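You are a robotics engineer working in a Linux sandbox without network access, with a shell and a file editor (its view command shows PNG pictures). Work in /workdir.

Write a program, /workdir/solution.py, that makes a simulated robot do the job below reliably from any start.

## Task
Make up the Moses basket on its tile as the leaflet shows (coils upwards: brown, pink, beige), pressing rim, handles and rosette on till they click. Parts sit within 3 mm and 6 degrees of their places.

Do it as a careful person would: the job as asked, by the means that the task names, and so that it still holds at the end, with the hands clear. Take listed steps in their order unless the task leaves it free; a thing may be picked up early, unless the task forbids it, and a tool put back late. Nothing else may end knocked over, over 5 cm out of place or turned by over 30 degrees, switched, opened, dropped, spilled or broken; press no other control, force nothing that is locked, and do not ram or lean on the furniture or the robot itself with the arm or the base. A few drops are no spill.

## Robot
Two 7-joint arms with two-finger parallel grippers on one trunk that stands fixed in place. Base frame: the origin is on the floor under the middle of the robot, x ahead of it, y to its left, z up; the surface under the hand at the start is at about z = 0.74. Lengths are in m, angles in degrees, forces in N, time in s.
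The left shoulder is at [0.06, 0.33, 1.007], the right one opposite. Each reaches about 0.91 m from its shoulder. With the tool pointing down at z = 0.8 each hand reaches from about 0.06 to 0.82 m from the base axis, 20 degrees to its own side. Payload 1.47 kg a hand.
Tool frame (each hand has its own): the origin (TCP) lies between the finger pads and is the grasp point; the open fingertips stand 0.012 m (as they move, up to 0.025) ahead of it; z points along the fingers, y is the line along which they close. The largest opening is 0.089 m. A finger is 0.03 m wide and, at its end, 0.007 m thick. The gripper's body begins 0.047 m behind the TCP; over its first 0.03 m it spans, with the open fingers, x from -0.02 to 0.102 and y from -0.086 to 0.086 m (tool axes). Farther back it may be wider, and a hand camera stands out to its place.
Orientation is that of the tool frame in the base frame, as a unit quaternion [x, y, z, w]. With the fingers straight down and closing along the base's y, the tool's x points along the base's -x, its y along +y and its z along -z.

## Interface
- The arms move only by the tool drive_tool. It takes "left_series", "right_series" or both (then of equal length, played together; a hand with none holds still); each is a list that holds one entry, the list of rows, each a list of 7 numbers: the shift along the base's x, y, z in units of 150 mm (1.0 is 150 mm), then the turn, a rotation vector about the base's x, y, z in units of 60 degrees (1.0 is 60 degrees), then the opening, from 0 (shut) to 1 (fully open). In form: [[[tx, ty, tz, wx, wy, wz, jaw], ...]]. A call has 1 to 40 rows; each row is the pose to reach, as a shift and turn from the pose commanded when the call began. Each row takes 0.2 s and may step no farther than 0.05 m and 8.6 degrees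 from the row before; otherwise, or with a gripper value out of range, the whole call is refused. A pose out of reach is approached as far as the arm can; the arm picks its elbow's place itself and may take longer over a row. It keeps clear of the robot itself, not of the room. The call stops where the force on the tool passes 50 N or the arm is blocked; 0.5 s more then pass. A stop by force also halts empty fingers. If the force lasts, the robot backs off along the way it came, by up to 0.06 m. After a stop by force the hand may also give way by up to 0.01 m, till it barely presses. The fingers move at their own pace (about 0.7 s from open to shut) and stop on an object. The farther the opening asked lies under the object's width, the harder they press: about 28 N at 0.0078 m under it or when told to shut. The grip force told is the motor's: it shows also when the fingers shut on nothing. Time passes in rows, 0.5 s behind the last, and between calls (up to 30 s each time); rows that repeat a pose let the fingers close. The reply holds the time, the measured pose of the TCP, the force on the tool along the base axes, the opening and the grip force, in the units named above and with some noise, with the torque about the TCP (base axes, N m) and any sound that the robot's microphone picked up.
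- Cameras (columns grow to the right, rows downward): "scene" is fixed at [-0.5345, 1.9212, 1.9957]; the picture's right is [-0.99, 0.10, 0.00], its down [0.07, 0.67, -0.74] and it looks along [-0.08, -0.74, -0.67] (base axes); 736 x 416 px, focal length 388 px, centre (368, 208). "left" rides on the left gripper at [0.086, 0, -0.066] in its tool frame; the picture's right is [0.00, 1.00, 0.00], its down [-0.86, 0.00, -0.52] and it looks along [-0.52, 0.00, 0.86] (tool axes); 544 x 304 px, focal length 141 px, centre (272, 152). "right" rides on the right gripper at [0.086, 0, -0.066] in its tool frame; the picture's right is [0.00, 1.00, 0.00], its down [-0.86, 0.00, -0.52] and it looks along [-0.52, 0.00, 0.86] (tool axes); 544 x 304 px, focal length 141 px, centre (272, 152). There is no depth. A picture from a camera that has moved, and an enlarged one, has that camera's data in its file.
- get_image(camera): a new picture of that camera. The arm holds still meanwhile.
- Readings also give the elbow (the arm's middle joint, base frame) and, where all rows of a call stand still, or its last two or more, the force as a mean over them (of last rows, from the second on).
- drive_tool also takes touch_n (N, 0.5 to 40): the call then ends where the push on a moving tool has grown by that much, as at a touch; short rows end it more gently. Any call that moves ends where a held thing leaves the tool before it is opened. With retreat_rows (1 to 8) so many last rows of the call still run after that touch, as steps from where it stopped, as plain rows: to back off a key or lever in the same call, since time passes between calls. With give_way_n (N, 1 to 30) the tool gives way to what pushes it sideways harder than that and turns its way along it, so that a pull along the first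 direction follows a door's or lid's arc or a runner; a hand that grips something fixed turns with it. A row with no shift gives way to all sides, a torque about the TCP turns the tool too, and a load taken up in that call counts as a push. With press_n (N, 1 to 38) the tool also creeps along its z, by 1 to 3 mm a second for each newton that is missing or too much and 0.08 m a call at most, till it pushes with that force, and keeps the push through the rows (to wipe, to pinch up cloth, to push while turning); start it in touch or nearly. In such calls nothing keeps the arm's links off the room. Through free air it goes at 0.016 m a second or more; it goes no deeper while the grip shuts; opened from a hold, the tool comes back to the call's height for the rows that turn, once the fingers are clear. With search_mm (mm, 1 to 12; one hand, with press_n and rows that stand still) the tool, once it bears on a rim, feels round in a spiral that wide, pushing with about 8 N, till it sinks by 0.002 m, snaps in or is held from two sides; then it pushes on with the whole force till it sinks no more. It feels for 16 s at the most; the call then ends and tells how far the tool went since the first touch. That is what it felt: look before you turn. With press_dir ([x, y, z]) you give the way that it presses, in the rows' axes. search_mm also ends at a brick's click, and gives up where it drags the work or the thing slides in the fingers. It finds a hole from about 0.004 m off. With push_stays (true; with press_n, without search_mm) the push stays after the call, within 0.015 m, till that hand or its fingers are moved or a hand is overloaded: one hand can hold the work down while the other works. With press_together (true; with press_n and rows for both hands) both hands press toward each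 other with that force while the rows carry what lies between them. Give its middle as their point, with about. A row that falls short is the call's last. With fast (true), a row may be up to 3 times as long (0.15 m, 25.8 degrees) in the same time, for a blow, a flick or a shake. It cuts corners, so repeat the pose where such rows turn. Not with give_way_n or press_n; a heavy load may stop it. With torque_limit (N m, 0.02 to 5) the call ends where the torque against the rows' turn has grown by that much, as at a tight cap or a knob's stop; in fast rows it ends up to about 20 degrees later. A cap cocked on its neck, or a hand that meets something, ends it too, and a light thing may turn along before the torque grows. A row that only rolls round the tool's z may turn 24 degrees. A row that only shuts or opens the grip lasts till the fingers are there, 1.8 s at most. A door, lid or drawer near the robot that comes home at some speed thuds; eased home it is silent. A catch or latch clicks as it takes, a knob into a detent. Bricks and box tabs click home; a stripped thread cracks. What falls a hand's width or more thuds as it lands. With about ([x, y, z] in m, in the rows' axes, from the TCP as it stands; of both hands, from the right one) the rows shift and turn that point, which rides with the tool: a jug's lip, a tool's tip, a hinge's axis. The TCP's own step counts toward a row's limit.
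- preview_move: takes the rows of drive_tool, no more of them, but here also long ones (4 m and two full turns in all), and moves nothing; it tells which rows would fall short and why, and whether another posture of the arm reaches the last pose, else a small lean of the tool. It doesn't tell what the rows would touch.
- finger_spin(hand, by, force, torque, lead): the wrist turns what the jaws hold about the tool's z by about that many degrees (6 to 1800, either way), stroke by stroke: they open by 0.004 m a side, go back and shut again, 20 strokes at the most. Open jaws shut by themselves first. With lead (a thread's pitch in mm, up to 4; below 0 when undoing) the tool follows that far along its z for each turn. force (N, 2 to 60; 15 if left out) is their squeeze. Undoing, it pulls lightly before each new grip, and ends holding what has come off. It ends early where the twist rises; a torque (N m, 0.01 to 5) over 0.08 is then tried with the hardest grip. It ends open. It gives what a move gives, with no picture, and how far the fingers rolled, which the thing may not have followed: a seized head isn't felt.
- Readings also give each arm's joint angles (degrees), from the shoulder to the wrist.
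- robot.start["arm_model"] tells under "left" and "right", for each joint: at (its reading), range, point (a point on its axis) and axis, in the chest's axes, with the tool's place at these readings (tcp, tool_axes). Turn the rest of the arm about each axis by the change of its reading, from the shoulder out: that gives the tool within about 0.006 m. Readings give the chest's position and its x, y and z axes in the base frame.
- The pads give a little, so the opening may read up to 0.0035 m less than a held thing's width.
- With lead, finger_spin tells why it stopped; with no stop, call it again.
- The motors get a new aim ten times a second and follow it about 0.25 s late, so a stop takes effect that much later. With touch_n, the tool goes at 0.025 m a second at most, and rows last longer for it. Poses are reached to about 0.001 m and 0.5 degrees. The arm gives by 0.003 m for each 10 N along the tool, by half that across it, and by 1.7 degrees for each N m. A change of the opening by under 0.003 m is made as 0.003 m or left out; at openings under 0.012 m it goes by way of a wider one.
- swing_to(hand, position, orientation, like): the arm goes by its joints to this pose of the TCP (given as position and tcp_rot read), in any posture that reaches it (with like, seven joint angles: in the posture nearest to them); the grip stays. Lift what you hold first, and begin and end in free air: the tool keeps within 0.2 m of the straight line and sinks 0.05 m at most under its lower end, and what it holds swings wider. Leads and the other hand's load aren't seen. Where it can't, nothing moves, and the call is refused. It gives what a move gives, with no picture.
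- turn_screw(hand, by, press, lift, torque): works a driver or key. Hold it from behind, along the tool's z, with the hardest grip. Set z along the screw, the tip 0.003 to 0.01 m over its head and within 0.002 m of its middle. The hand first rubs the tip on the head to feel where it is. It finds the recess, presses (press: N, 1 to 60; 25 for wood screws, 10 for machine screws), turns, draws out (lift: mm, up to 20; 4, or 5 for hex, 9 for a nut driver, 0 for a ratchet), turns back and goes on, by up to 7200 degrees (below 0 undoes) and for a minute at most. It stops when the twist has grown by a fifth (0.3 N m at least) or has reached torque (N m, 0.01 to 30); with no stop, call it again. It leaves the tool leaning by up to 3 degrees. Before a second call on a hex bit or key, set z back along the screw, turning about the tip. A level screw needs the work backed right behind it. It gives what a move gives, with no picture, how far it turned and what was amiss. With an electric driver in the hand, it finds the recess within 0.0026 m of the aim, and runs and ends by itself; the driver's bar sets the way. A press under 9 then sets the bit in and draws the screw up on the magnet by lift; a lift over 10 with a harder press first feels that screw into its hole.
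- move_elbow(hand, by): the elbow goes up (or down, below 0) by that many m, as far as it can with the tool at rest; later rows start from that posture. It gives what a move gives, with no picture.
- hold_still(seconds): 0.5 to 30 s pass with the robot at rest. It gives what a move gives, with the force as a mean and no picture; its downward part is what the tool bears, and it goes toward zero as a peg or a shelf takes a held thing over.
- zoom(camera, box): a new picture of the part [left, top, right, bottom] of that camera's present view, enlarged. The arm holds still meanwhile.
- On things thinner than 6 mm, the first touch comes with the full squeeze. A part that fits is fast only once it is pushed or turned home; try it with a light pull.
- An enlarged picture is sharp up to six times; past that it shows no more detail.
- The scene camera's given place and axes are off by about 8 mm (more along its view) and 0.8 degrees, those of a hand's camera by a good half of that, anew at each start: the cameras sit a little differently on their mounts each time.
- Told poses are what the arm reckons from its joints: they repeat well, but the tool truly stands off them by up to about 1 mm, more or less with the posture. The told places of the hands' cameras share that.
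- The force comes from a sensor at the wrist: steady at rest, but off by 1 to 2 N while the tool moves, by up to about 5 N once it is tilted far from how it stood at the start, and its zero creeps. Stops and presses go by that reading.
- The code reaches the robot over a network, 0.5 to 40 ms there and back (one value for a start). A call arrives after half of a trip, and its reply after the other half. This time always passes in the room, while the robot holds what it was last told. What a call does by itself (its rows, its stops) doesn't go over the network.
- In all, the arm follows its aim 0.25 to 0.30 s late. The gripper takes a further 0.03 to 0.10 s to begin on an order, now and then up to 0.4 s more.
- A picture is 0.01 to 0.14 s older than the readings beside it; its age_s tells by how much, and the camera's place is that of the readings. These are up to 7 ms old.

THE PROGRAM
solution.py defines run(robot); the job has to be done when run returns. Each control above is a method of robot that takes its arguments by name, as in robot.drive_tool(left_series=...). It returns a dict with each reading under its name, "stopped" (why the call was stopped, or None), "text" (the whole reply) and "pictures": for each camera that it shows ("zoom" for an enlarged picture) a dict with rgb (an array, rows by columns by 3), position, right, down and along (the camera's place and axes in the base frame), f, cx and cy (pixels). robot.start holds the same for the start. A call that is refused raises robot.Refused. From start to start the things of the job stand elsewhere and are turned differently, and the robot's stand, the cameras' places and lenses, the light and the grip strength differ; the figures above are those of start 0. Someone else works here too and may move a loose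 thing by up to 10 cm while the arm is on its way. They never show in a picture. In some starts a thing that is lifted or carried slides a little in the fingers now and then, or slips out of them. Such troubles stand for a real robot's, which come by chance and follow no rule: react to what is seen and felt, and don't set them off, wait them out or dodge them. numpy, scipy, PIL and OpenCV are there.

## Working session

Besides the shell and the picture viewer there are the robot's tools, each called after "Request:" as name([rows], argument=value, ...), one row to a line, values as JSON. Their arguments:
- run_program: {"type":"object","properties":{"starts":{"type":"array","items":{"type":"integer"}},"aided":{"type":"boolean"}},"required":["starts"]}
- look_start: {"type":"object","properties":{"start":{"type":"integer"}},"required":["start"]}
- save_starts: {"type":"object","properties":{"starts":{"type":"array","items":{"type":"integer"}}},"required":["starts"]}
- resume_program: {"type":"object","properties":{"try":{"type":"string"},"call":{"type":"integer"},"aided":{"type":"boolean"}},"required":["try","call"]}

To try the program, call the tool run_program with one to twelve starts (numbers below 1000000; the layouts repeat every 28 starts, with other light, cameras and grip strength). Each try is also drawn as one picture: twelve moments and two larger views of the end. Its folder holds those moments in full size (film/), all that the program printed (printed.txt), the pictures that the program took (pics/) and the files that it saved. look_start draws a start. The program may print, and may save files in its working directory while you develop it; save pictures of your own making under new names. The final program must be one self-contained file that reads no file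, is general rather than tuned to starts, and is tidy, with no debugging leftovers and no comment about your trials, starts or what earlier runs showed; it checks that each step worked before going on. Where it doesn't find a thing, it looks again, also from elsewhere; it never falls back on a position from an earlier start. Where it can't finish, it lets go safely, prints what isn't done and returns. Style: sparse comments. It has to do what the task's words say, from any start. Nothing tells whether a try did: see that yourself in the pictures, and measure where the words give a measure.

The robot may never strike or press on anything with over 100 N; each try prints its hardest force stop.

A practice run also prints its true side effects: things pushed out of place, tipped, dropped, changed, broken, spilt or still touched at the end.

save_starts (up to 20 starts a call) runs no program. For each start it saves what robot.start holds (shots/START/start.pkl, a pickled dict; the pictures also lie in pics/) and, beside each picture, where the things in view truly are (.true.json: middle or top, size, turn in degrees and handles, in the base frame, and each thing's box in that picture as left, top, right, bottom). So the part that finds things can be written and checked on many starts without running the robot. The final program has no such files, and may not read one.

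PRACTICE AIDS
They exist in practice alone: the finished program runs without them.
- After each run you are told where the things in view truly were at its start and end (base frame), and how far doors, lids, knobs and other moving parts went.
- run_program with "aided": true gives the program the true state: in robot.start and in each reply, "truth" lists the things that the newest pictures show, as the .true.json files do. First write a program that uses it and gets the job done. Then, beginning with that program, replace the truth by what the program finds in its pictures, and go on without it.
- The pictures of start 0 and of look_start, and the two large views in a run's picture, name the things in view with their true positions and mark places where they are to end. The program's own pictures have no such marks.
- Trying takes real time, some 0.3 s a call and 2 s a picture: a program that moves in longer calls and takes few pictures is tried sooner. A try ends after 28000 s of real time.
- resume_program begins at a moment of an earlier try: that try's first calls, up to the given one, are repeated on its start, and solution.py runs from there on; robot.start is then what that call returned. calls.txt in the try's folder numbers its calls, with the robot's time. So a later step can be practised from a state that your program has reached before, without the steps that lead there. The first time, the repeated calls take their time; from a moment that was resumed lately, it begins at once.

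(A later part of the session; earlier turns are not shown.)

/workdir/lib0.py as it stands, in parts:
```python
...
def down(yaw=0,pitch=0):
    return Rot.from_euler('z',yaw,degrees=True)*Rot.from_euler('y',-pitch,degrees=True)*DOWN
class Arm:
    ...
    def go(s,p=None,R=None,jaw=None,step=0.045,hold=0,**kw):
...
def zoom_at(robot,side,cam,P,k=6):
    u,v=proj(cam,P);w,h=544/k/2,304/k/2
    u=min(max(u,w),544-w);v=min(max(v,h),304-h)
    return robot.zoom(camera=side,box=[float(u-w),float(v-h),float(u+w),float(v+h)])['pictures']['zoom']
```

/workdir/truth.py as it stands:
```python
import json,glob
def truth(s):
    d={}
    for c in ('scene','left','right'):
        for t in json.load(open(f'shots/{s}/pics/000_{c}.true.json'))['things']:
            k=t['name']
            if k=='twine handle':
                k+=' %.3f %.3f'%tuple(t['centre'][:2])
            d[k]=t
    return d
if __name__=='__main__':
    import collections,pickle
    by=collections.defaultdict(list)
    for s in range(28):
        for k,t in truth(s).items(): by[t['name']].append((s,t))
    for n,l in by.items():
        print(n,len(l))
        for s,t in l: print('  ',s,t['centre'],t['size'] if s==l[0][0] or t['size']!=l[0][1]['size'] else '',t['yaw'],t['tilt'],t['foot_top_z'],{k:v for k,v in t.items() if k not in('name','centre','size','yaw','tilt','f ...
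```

View /workdir/pics/a0.png

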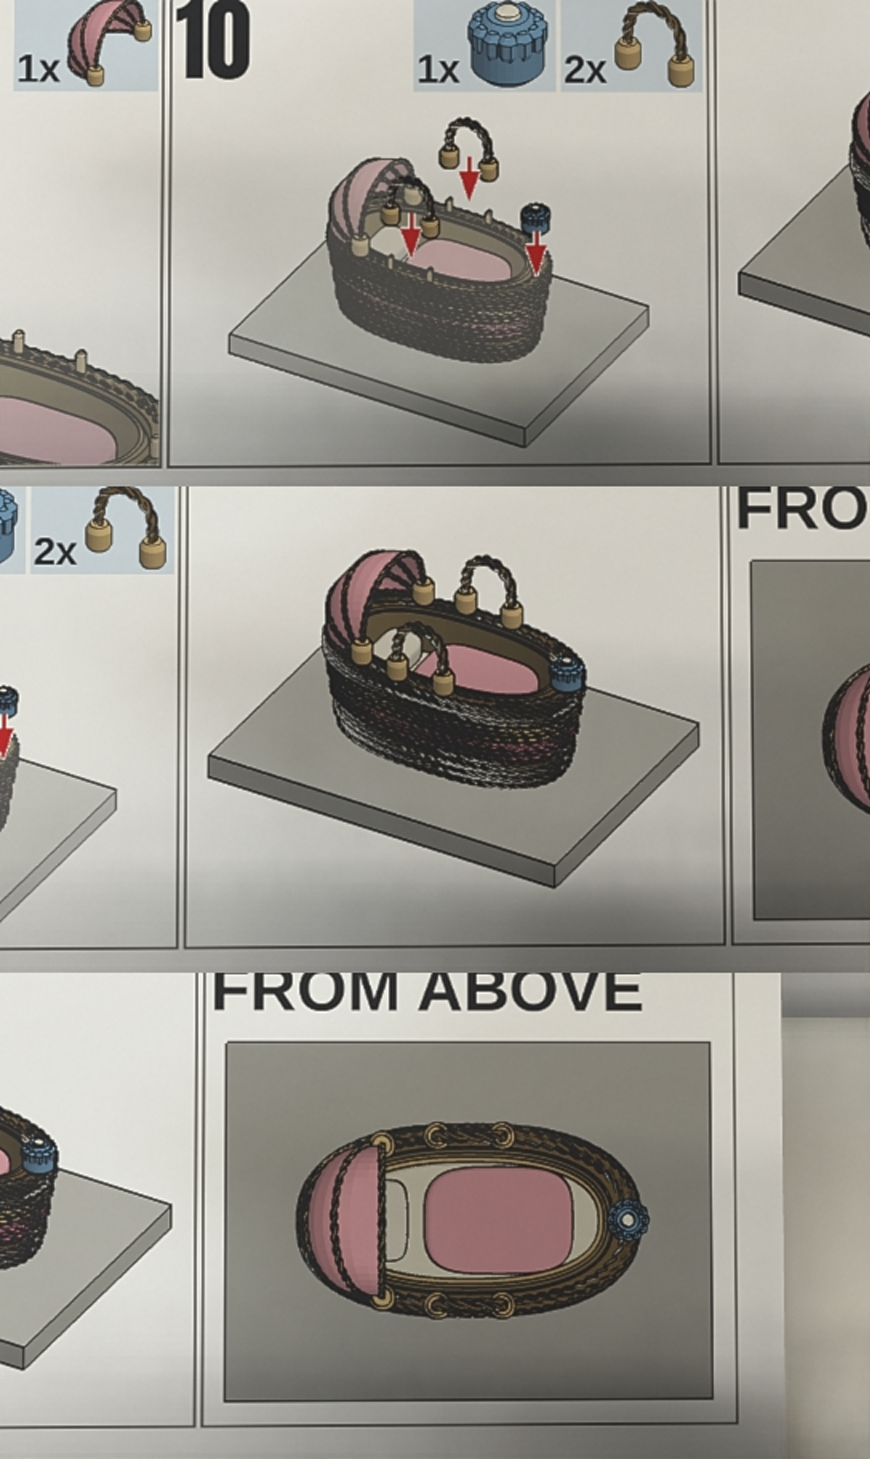

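View /workdir/pics/a1.png

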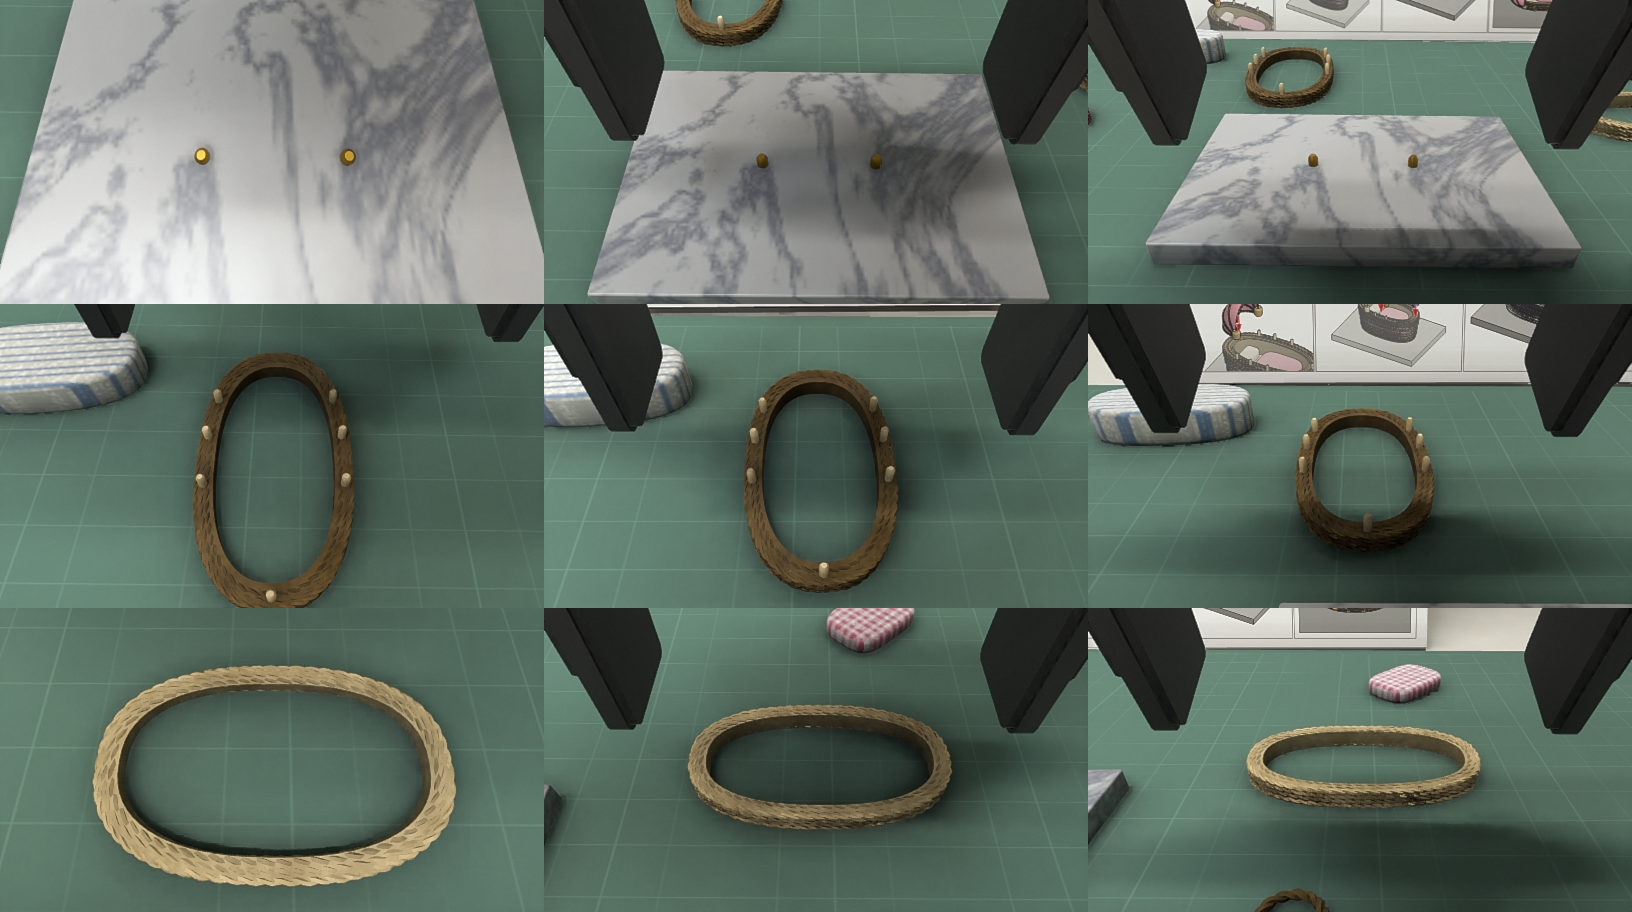

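View /workdir/pics/a2.png

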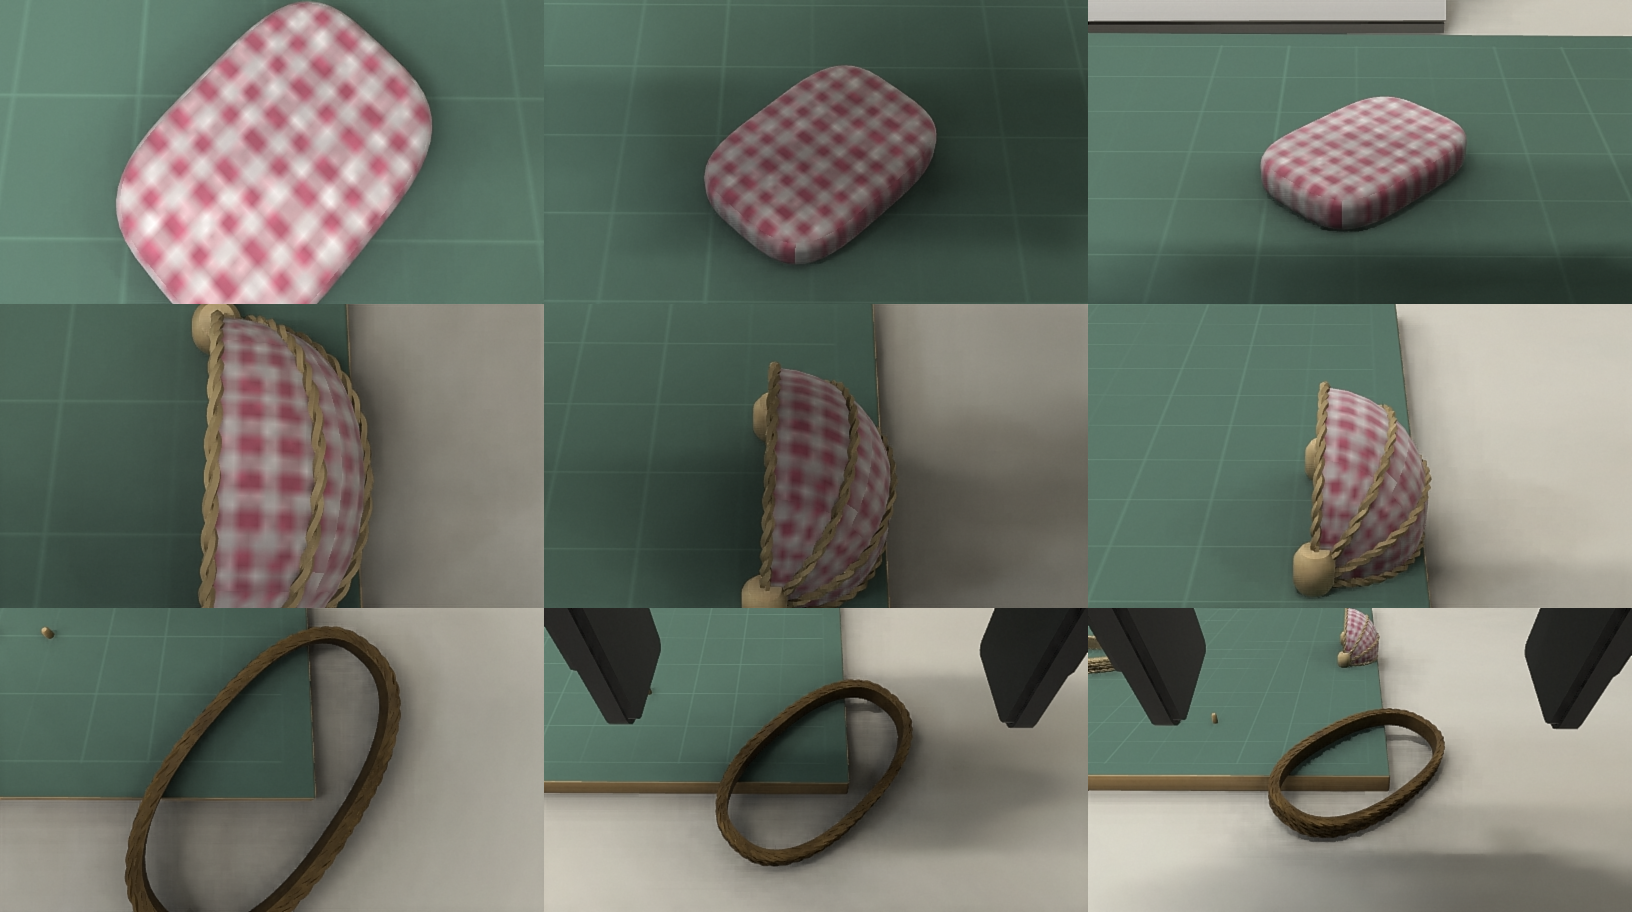

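View /workdir/pics/a3.png

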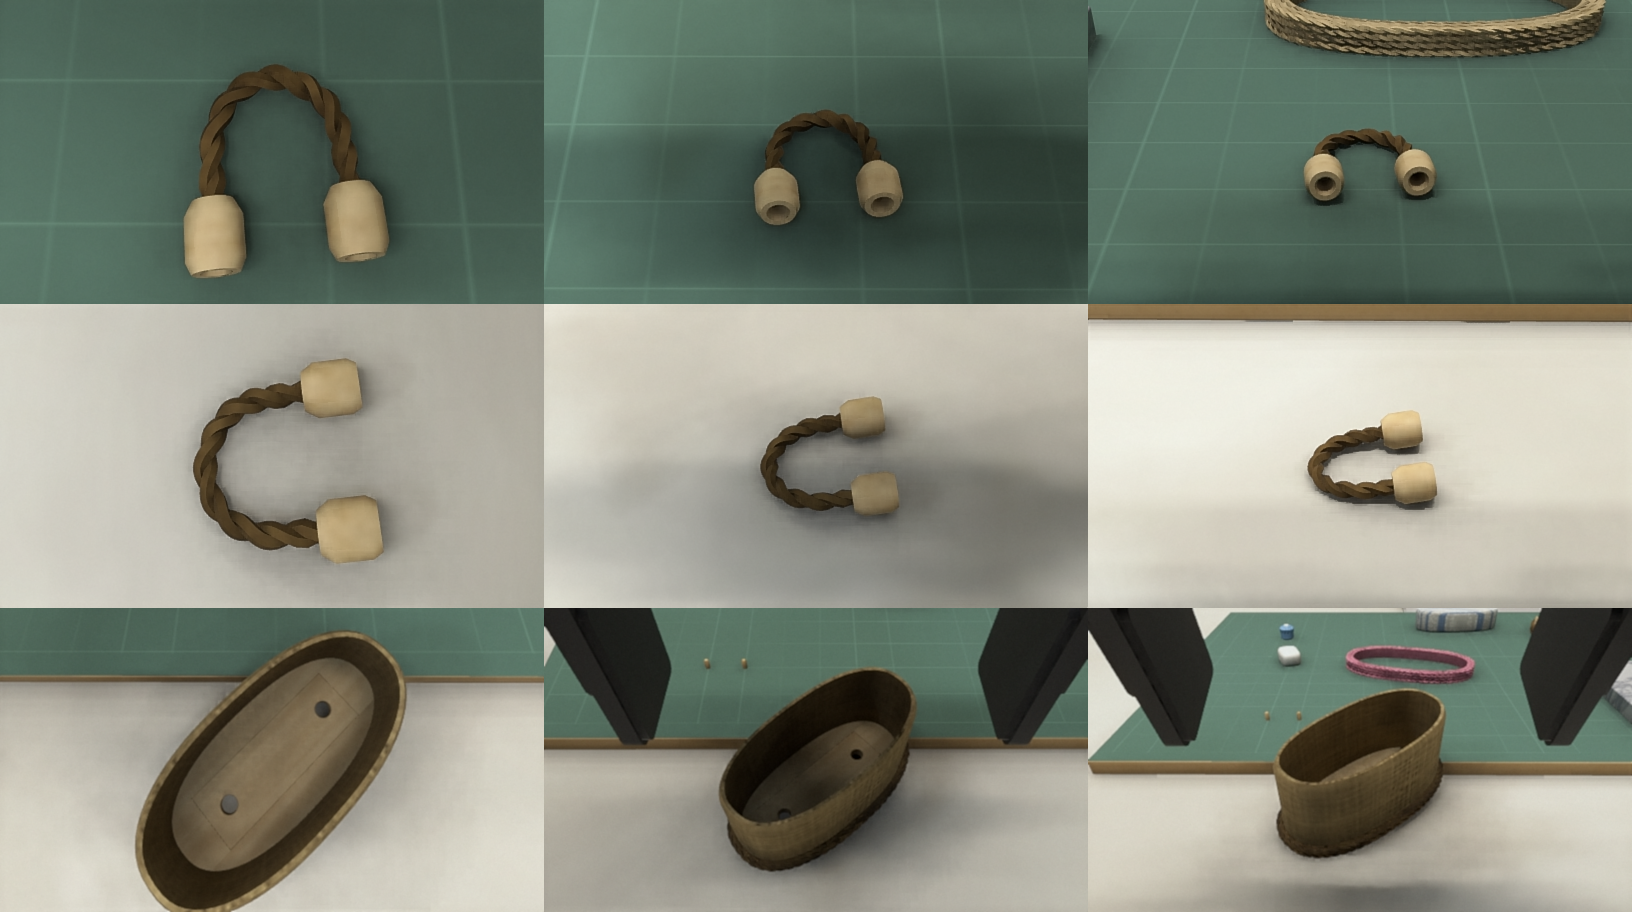

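View /workdir/pics/a4.png

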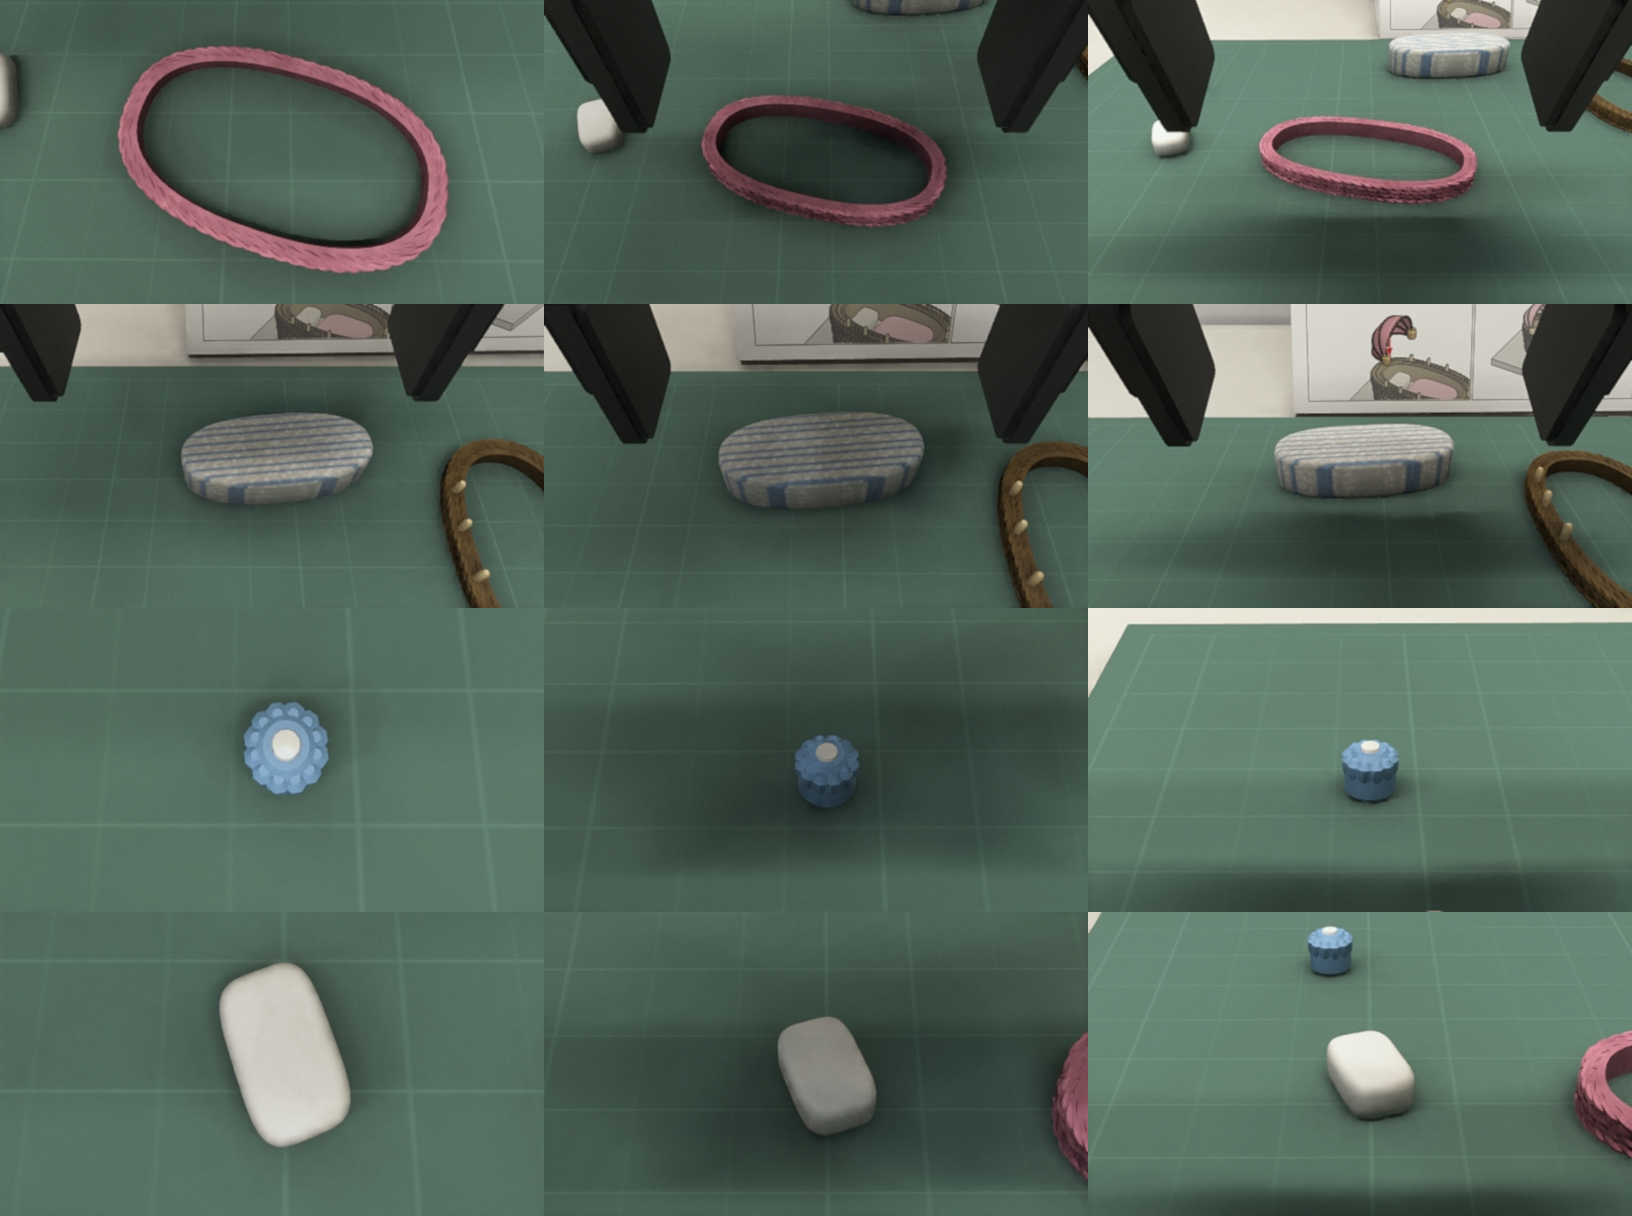

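```bash
cd /workdir; python3 -c "
import pickle,cv2,numpy as np
ims=[]
for s in range(28):
    d=pickle.load(open(f'shots/{s}/start.pkl','rb'))
    p=d['pictures']
    print(s,np.round(d['left_position'],2),np.round(d['right_position'],2),d['left_joint angles'][6],d['right_joint angles'][6],p['left']['f'],p['right']['f'],p['scene']['f'],np.round(p['scene']['position'],2),d['chest position'])
    ims.append(cv2.resize(p['right']['rgb'][:,:,::-1],None,fx=.72,fy=.72,interpolation=cv2.INTER_AREA))
cv2.imwrite('pics/all.png',np.vstack([np.hstack(ims[4*j:4*j+4]) for j in range(7)]))
"
```

```text
0 [0.45 0.1  1.01] [ 0.5  -0.34  1.02] -150.1 157.2 140.6 140.6 388.0 [-0.53  1.92  2.  ] [0.0001, -0.0002, 1.007]
1 [0.39 0.55 1.08] [ 0.43 -0.26  1.  ] 146.3 -136.8 140.6 140.6 365.3 [-1.1   1.85  1.86] [-0.0002, 0.0, 1.0068]
2 [0.38 0.1  1.08] [ 0.41 -0.22  1.04] -142.4 -138.1 140.6 140.6 506.1 [-0.61  2.16  2.21] [-0.0, -0.0, 1.0069]
3 [0.36 0.16 1.1 ] [ 0.36 -0.16  1.09] -139.6 -137.5 140.6 140.6 487.3 [-0.48  2.42  2.04] [0.0002, -0.0, 1.007]
4 [0.4  0.24 1.08] [ 0.44 -0.14  1.01] -157.7 -148.1 140.6 140.6 392.8 [-0.36  1.93  2.14] [0.0001, 0.0001, 1.0069]
5 [0.38 0.11 1.09] [ 0.38 -0.26  1.09] -138.6 -139.2 140.6 140.6 483.8 [-0.34  2.26  2.22] [-0.0, 0.0001, 1.0071]
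6 [0.41 0.21 1.09] [ 0.44 -0.15  1.06] -155.7 -140.0 140.6 140.6 404.1 [-0.4   1.87  2.27] [-0.0002, 0.0001, 1.007]
7 [0.41 0.21 1.1 ] [ 0.37 -0.12  1.07] -150.9 -142.3 140.6 140.6 384.6 [-0.34  2.05  2.04] [-0.0002, -0.0001, 1.007]
8 [0.37 0.13 1.07] [ 0.44 -0.3   1.  ] -138.4 -150.9 140.6 140.6 490.9 [-0.48  2.27  2.07] [0.0001, -0.0002, 1.0069]
9 [0.38 0.08 1.08] [ 0.44 -0.37  0.99] -141.8 -154.0 140.6 140.6 417.5 [-0.69  1.8   2.14] [0.0, 0.0001, 1.0068]
10 [0.38 0.11 1.09] [ 0.47 -0.29  1.03] -142.7 -158.0 140.6 140.6 489.6 [-0.45  2.33  2.21] [0.0001, -0.0, 1.007]
11 [0.39 0.06 1.05] [ 0.38 -0.26  1.08] -141.3 -139.1 140.6 140.6 391.9 [-0.38  1.81  2.1 ] [-0.0002, 0.0001, 1.0069]
12 [0.44 0.14 1.02] [ 0.41 -0.21  1.03] -151.5 -138.4 140.6 140.6 510.3 [-0.58  2.32  2.26] [-0.0, 0.0003, 1.0069]
13 [0.37 0.12 1.07] [ 0.41 -0.21  1.08] -138.4 -139.4 140.6 140.6 401.4 [-0.39  1.83  2.2 ] [0.0, 0.0001, 1.007]
14 [0.43 0.18 1.03] [ 0.43 -0.17  1.  ] -153.9 -139.6 140.6 140.6 517.8 [-0.76  2.4   2.04] [0.0001, -0.0, 1.007]
15 [0.39 0.05 1.07] [ 0.5  -0.35  1.  ] -140.4 -160.0 140.6 140.6 399.5 [-0.24  1.62  2.31] [0.0001, -0.0, 1.007]
16 [0.42 0.19 1.05] [ 0.43 -0.17  1.  ] -154.5 -140.0 140.6 140.6 416.1 [-0.73  1.95  2.07] [0.0001, 0.0001, 1.0068]
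17 [0.37 0.14 1.07] [ 0.4  -0.24  1.04] -138.4 -138.3 140.6 140.6 516.7 [-0.84  2.24  2.24] [0.0, 0.0, 1.007]
18 [0.46 0.28 1.03] [ 0.43 -0.16  1.04] -153.4 -140.7 140.6 140.6 374.4 [-0.29  2.18  1.92] [-0.0001, -0.0001, 1.0069]
19 [0.45 0.11 1.01] [ 0.4  -0.23  1.05] -150.8 -138.6 140.6 140.6 571.5 [-0.81  2.57  2.32] [-0.0001, -0.0, 1.0069]
20 [0.45 0.11 1.03] [ 0.51 -0.27  1.  ] -150.7 -161.8 140.6 140.6 499.7 [-0.54  2.23  2.21] [-0.0002, 0.0, 1.0071]
21 [0.37 0.12 1.09] [ 0.42 -0.19  1.04] -138.6 -139.1 140.6 140.6 527.6 [-0.8   2.36  2.08] [-0.0, -0.0001, 1.0068]
22 [0.42 0.19 1.01] [ 0.41 -0.21  1.03] -154.4 -138.6 140.6 140.6 521.5 [-0.84  2.22  2.25] [0.0, 0.0001, 1.007]
23 [0.44 0.14 1.05] [ 0.43 -0.25  1.09] -151.3 -133.6 140.6 140.6 417.7 [-0.64  1.73  2.22] [0.0001, -0.0002, 1.0069]
24 [0.51 0.1  1.05] [ 0.44 -0.25  1.  ] -150.8 -137.6 140.6 140.6 390.8 [-0.49  1.86  2.1 ] [-0.0001, 0.0001, 1.007]
25 [0.44 0.15 1.  ] [ 0.42 -0.2   1.05] -152.3 -138.5 140.6 140.6 382.3 [-0.29  1.96  1.97] [-0.0, 0.0002, 1.0069]
26 [0.38 0.08 1.06] [ 0.41 -0.32  1.03] -141.8 -151.5 140.6 140.6 520.3 [-0.75  2.23  2.14] [-0.0, 0.0, 1.0069]
27 [0.43 0.16 1.04] [ 0.43 -0.16  1.  ] -152.7 -140.5 140.6 140.6 414.1 [-0.66  1.9   2.16] [-0.0002, 0.0001, 1.0069]
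```

View /workdir/pics/all.png

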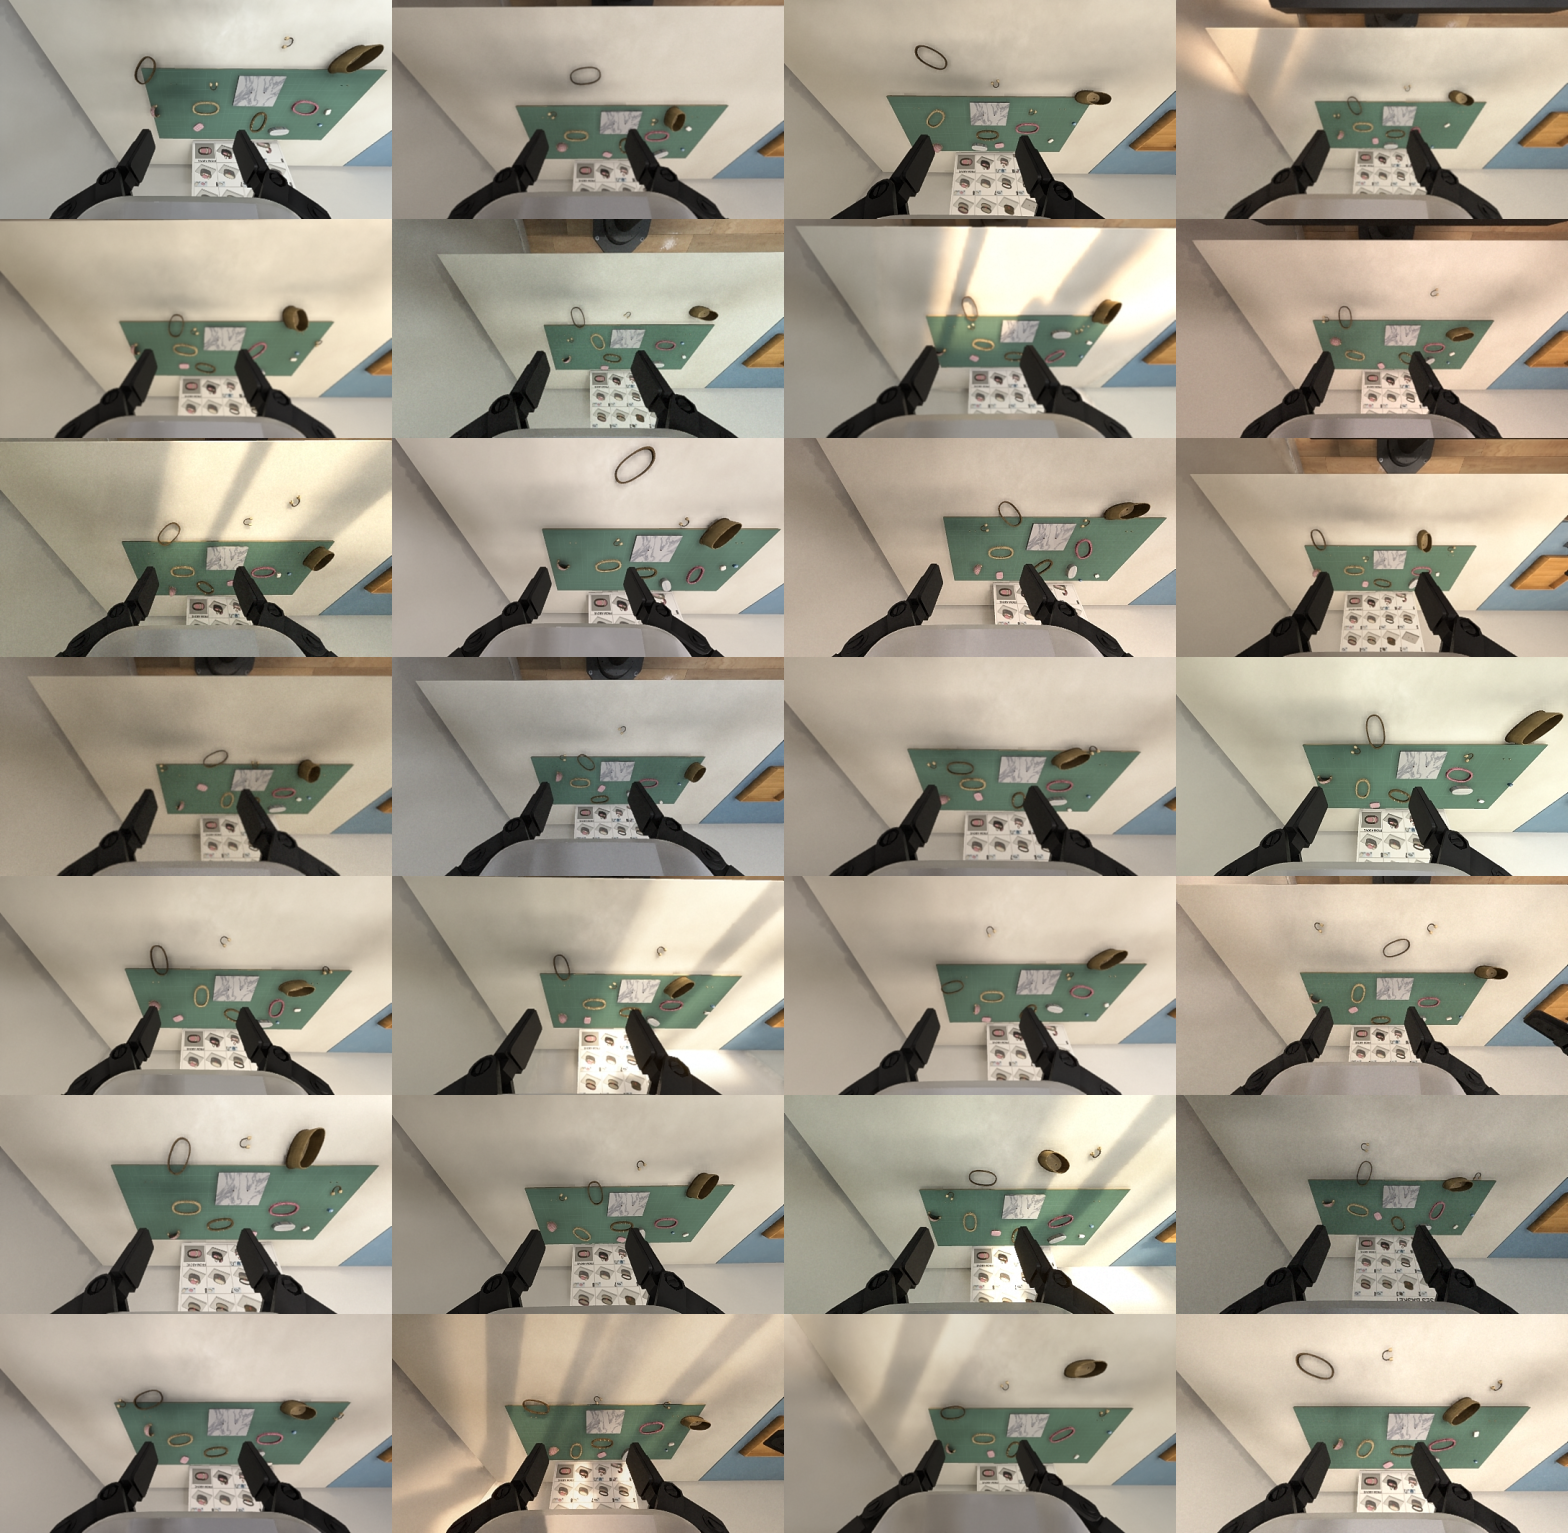

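```bash
cd /workdir
cat lib0.py > solution.py; cat >> solution.py <<'E'
def run(robot):
    R=Arm(robot,'right');L=Arm(robot,'left')
    L.go([0.40,0.3,1.0])
    o=R.go([0.5,-0.13,0.9],down(0))
    print(o['text'])
    for rows in ([[0,0,0,0,0,90/60,1]],[[0,0,0,0,0,-90/60,1]],[[0,0,0,0,0,-170/60,1],[0,0,0,0,0,-270/60,1]],[[2,0,0,0,0,0,1]],[[1,0,0,0,0,0,1],[2,0,0,0,-.5,0,1]]):
        o=robot.preview_move(right_series=[rows]);print(rows,{k:v for k,v in o.items() if k!='truth'})
    o=R.go([0.5,-0.13,0.9],down(-90));print(o['text'])
    out={}
    # left camera looks at right fingers
    o=L.go([0.5,0.1,0.95],down(-90,0));print(o['text'])
    o=L.go([0.5,0.05,0.95],down(-90,45));print(o['text'])
    for yaw in (-90,-180):
      for jaw in (1,0.6,0.3,0.0):
        o=R.go([0.5,-0.08,0.9],down(yaw),jaw,hold=5)
        print(yaw,jaw,o['right_opening'],o['right_grasp_force'],o['right_position'])
        cam=robot.get_image(camera='left')['pictures']['left']
        out[yaw,jaw]=(o['right_position'],o['right_tcp_rot'],o['right_opening'],cam,zoom_at(robot,'left',cam,R.p+[0,0,0.01],2.5),robot.get_image(camera='right')['pictures']['right'])
    pickle.dump(out,open('f.pkl','wb'))
E
```

```text
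(no output)
```

Request:
run_program(starts=[0])

```text
start 0: the program ran to its end; ended at 17 s after 42 calls; force stops 0; side effects: none; picture: runs/008_start0/film.png
truly, at the start (base frame, m): hessian lining middle [0.446, 0.109, 0.765], turned -47.0 degrees; brown twine coil middle [0.484, -0.508, 0.75], turned 140.0 degrees; pink twine coil middle [0.614, 0.074, 0.753], turned 75.0 degrees; beige twine coil middle [0.62, -0.305, 0.753], turned -90.0 degrees; oval mattress middle [0.73, 0.018, 0.758], turned 96.0 degrees; tiny pillow middle [0.63, 0.17, 0.754], turned -70.0 degrees; gingham quilt middle [0.715, -0.332, 0.753], turned 136.0 degrees; gingham hood middle [0.633, -0.507, 0.765], turned 90.0 degrees; pinned rim middle [0.689, -0.08, 0.756], turned -179.0 degrees; twine handle middle [0.404, -0.081, 0.743], turned -174.0 degrees; twine handle middle [0.533, -0.283, 0.752], turned 96.0 degrees; small marble tile middle [0.55, -0.13, 0.756], turned -90.0 degrees; green project board middle [0.635, -0.13, 0.747], turned -90.0 degrees
truly, at the end (base frame, m): hessian lining middle [0.446, 0.109, 0.765], turned -47.0 degrees; brown twine coil middle [0.484, -0.508, 0.75], turned 140.0 degrees; pink twine coil middle [0.614, 0.074, 0.753], turned 75.0 degrees; beige twine coil middle [0.62, -0.305, 0.753], turned -90.0 degrees; oval mattress middle [0.73, 0.018, 0.758], turned 96.0 degrees; tiny pillow middle [0.63, 0.17, 0.754], turned -70.0 degrees; gingham quilt middle [0.715, -0.332, 0.753], turned 136.0 degrees; gingham hood middle [0.633, -0.507, 0.765], turned 90.0 degrees; pinned rim middle [0.689, -0.08, 0.756], turned -179.0 degrees; twine handle middle [0.404, -0.081, 0.743], turned -174.0 degrees; twine handle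 middle [0.533, -0.283, 0.752], turned 96.0 degrees; ribbon rosette middle [0.695, 0.181, 0.755], turned -104.0 degrees; small marble tile middle [0.55, -0.13, 0.756], turned -90.0 degrees; green project board middle [0.635, -0.13, 0.747], turned -90.0 degrees; moses leaflet middle [0.907, -0.147, 0.873], turned -89.0 degrees

left_elbow: [0.3322, 0.449, 0.9831]
left hand out of reach, approached as far as the arm can: row 10 (row 10: joint 7 at its end (1 is at the shoulder); short by 0.006 m and 2.0 degrees)
right_position: [0.4995, -0.1296, 0.8998]
right_tcp_rot: [0.178, 0.984, -0.002, 0.001]
right_contact_force: [-0.1, 0.2, 0.2]
right_ft_torque: [-0.02, 0.0, 0.0]
right_opening: 0.0887
right_grasp_force: 0.0
right_joint angles: [-94.6, -101.3, 61.8, 113.1, 89.7, 120.1, 175.5]
right_elbow: [0.1289, -0.0421, 0.9741]
left joints allow a turn about the tool's z of: [0.0, -350.0]
chest position: [0.0001, -0.0002, 1.007]
chest axes: [[1.0, 0.0, 0.0], [0.0, 1.0, 0.0], [0.0, 0.0, 1.0]]
stopped None [0.5  0.05 0.95] [0.4814, 0.1372, 0.9595]
clock: 9.8
left_position: [0.4814, 0.1372, 0.9595]
left_tcp_rot: [0.593, 0.805, -0.005, 0.003]
left_contact_force: [-0.1, 0.1, 0.1]
left_ft_torque: [-0.01, -0.01, 0.0]
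left_opening: 0.0887
left_grasp_force: 0.0
left_joint angles: [151.5, -105.0, -47.6, 111.6, -89.8, 133.9, -175.3]
left_elbow: [0.335, 0.4349, 0.965]
left hand out of reach, approached as far as the arm can: row 1 (row 1: joint 7 at its end (1 is at the shoulder); short by 0.014 m and 8.0 degrees)
right_position: [0.4996, -0.1297, 0.8997]
right_tcp_rot: [0.178, 0.984, -0.002, 0.001]
right_contact_force: [-0.1, 0.2, 0.0]
right_ft_torque: [-0.02, -0.01, 0.01]
right_opening: 0.0887
right_grasp_force: 0.1
right_joint angles: [-94.6, -101.3, 61.8, 113.1, 89.7, 120.1, 175.5]
right_elbow: [0.1289, -0.0421, 0.9741]
left joints allow a turn about the tool's z of: [0.0, -350.0]
chest position: [0.0001, -0.0002, 1.007]
chest axes: [[1.0, 0.0, 0.0], [0.0, 1.0, 0.0], [0.0, 0.0, 1.0]]
stopped None [ 0.5  -0.08  0.9 ] [0.4996, -0.1298, 0.8997]
-90 1 0.0887 0.1 [0.4996, -0.1298, 0.8997]
stopped None [ 0.5  -0.08  0.9 ] [0.4996, -0.1298, 0.8997]
-90 0.6 0.0528 0.1 [0.4996, -0.1298, 0.8997]
stopped None [ 0.5  -0.08  0.9 ] [0.4996, -0.1298, 0.8997]
-90 0.3 0.0268 0.2 [0.4996, -0.1298, 0.8997]
stopped None [ 0.5  -0.08  0.9 ] [0.4996, -0.1298, 0.8997]
-90 0.0 0.0 22.9 [0.4996, -0.1298, 0.8997]
stopped None [ 0.5  -0.08  0.9 ] [0.4996, -0.1298, 0.8997]
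-180 1 0.0883 0.8 [0.4996, -0.1298, 0.8997]
stopped None [ 0.5  -0.08  0.9 ] [0.4996, -0.1298, 0.8998]
-180 0.6 0.0536 0.0 [0.4996, -0.1298, 0.8998]
stopped None [ 0.5  -0.08  0.9 ] [0.4996, -0.1298, 0.8998]
-180 0.3 0.0268 0.1 [0.4996, -0.1298, 0.8998]
stopped None [ 0.5  -0.08  0.9 ] [0.4996, -0.1298, 0.8998]
-180 0.0 0.0 23.1 [0.4996, -0.1298, 0.8998]
```

```bash
cd /workdir; grep -E "^\[\[" runs/008_start0/printed.txt | cut -c1-900; head -22 runs/008_start0/printed.txt | tail -14
```

```text
[[0, 0, 0, 0, 0, 1.5, 1]] {'stopped': None, 'text': 'every row is in reach', 'every row is in reach': '', 'pictures': {}}
[[0, 0, 0, 0, 0, -1.5, 1]] {'stopped': None, 'text': 'right hand would fall short: row 1 (row 1: joint 7 at its end (1 is at the shoulder); short by 0.0 m and 69.0 degrees; another posture of the arm reaches the last pose)', 'right hand would fall short': 'row 1 (row 1: joint 7 at its end (1 is at the shoulder); short by 0.0 m and 69.0 degrees; another posture of the arm reaches the last pose)', 'pictures': {}}
[[0, 0, 0, 0, 0, -2.8333333333333335, 1], [0, 0, 0, 0, 0, -4.5, 1]] {'stopped': None, 'text': 'right hand would fall short: row 1, 2 (row 1: joint 7 at its end (1 is at the shoulder); short by 0.0 m and 149.0 degrees; another posture of the arm reaches the last pose)', 'right hand would fall short': 'row 1, 2 (row 1: joint 7 at its end (1 is at the shoulder); short by 0.0 m and 149.0 degrees; another posture of the arm reaches the last pose)', 'pictures': {}}
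[[2, 0, 0, 0, 0, 0, 1]] {'stopped': None, 'text': 'right hand would fall short: row 1 (row 1: joint 7 at its end (1 is at the shoulder); short by 0.081 m and 0.0 degrees; no clear posture reaches the last pose from here; it does with the tool turned by [21.0, -21.0, 0.0] degrees about the base axes)', 'right hand would fall short': 'row 1 (row 1: joint 7 at its end (1 is at the shoulder); short by 0.081 m and 0.0 degrees; no clear posture reaches the last pose from here; it does with the tool turned by [21.0, -21.0, 0.0] degrees about the base axes)', 'pictures': {}}
[[1, 0, 0, 0, 0, 0, 1], [2, 0, 0, 0, -0.5, 0, 1]] {'stopped': None, 'text': 'every row is in reach', 'every row is in reach': '', 'pictures': {}}
left_elbow: [-0.019, 0.3671, 1.2909]
right_position: [0.4999, -0.1306, 0.8996]
right_tcp_rot: [0.001, 1.0, -0.002, 0.0]
right_contact_force: [-0.1, -0.4, -0.1]
right_ft_torque: [0.07, -0.02, 0.02]
right_opening: 0.0887
right_grasp_force: 0.2
right_joint angles: [-81.3, -44.3, 92.0, 116.7, 47.8, 69.9, 170.7]
right_elbow: [0.0808, -0.1191, 1.2161]
right joints allow a turn about the tool's z of: [10.0, -360.0]
chest position: [0.0001, -0.0002, 1.007]
chest axes: [[1.0, 0.0, 0.0], [0.0, 1.0, 0.0001], [0.0, -0.0001, 1.0]]
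[[0, 0, 0, 0, 0, 1.5, 1]] {'stopped': None, 'text': 'every row is in reach', 'every row is in reach': '', 'pictures': {}}
[[0, 0, 0, 0, 0, -1.5, 1]] {'stopped': None, 'text': 'right hand would fall short: row 1 (row 1: joint 7 at its end (1 is at the shoulder); short by 0.0 m and 69.0 degrees; another posture of the arm reaches the last pose)', 'right hand would fall short': 'row 1 (row 1: joint 7 at its end (1 is at the shoulder); short by 0.0 m and 69.0 degrees; another posture of the arm reaches the last pose)', 'pictures': {}}
```

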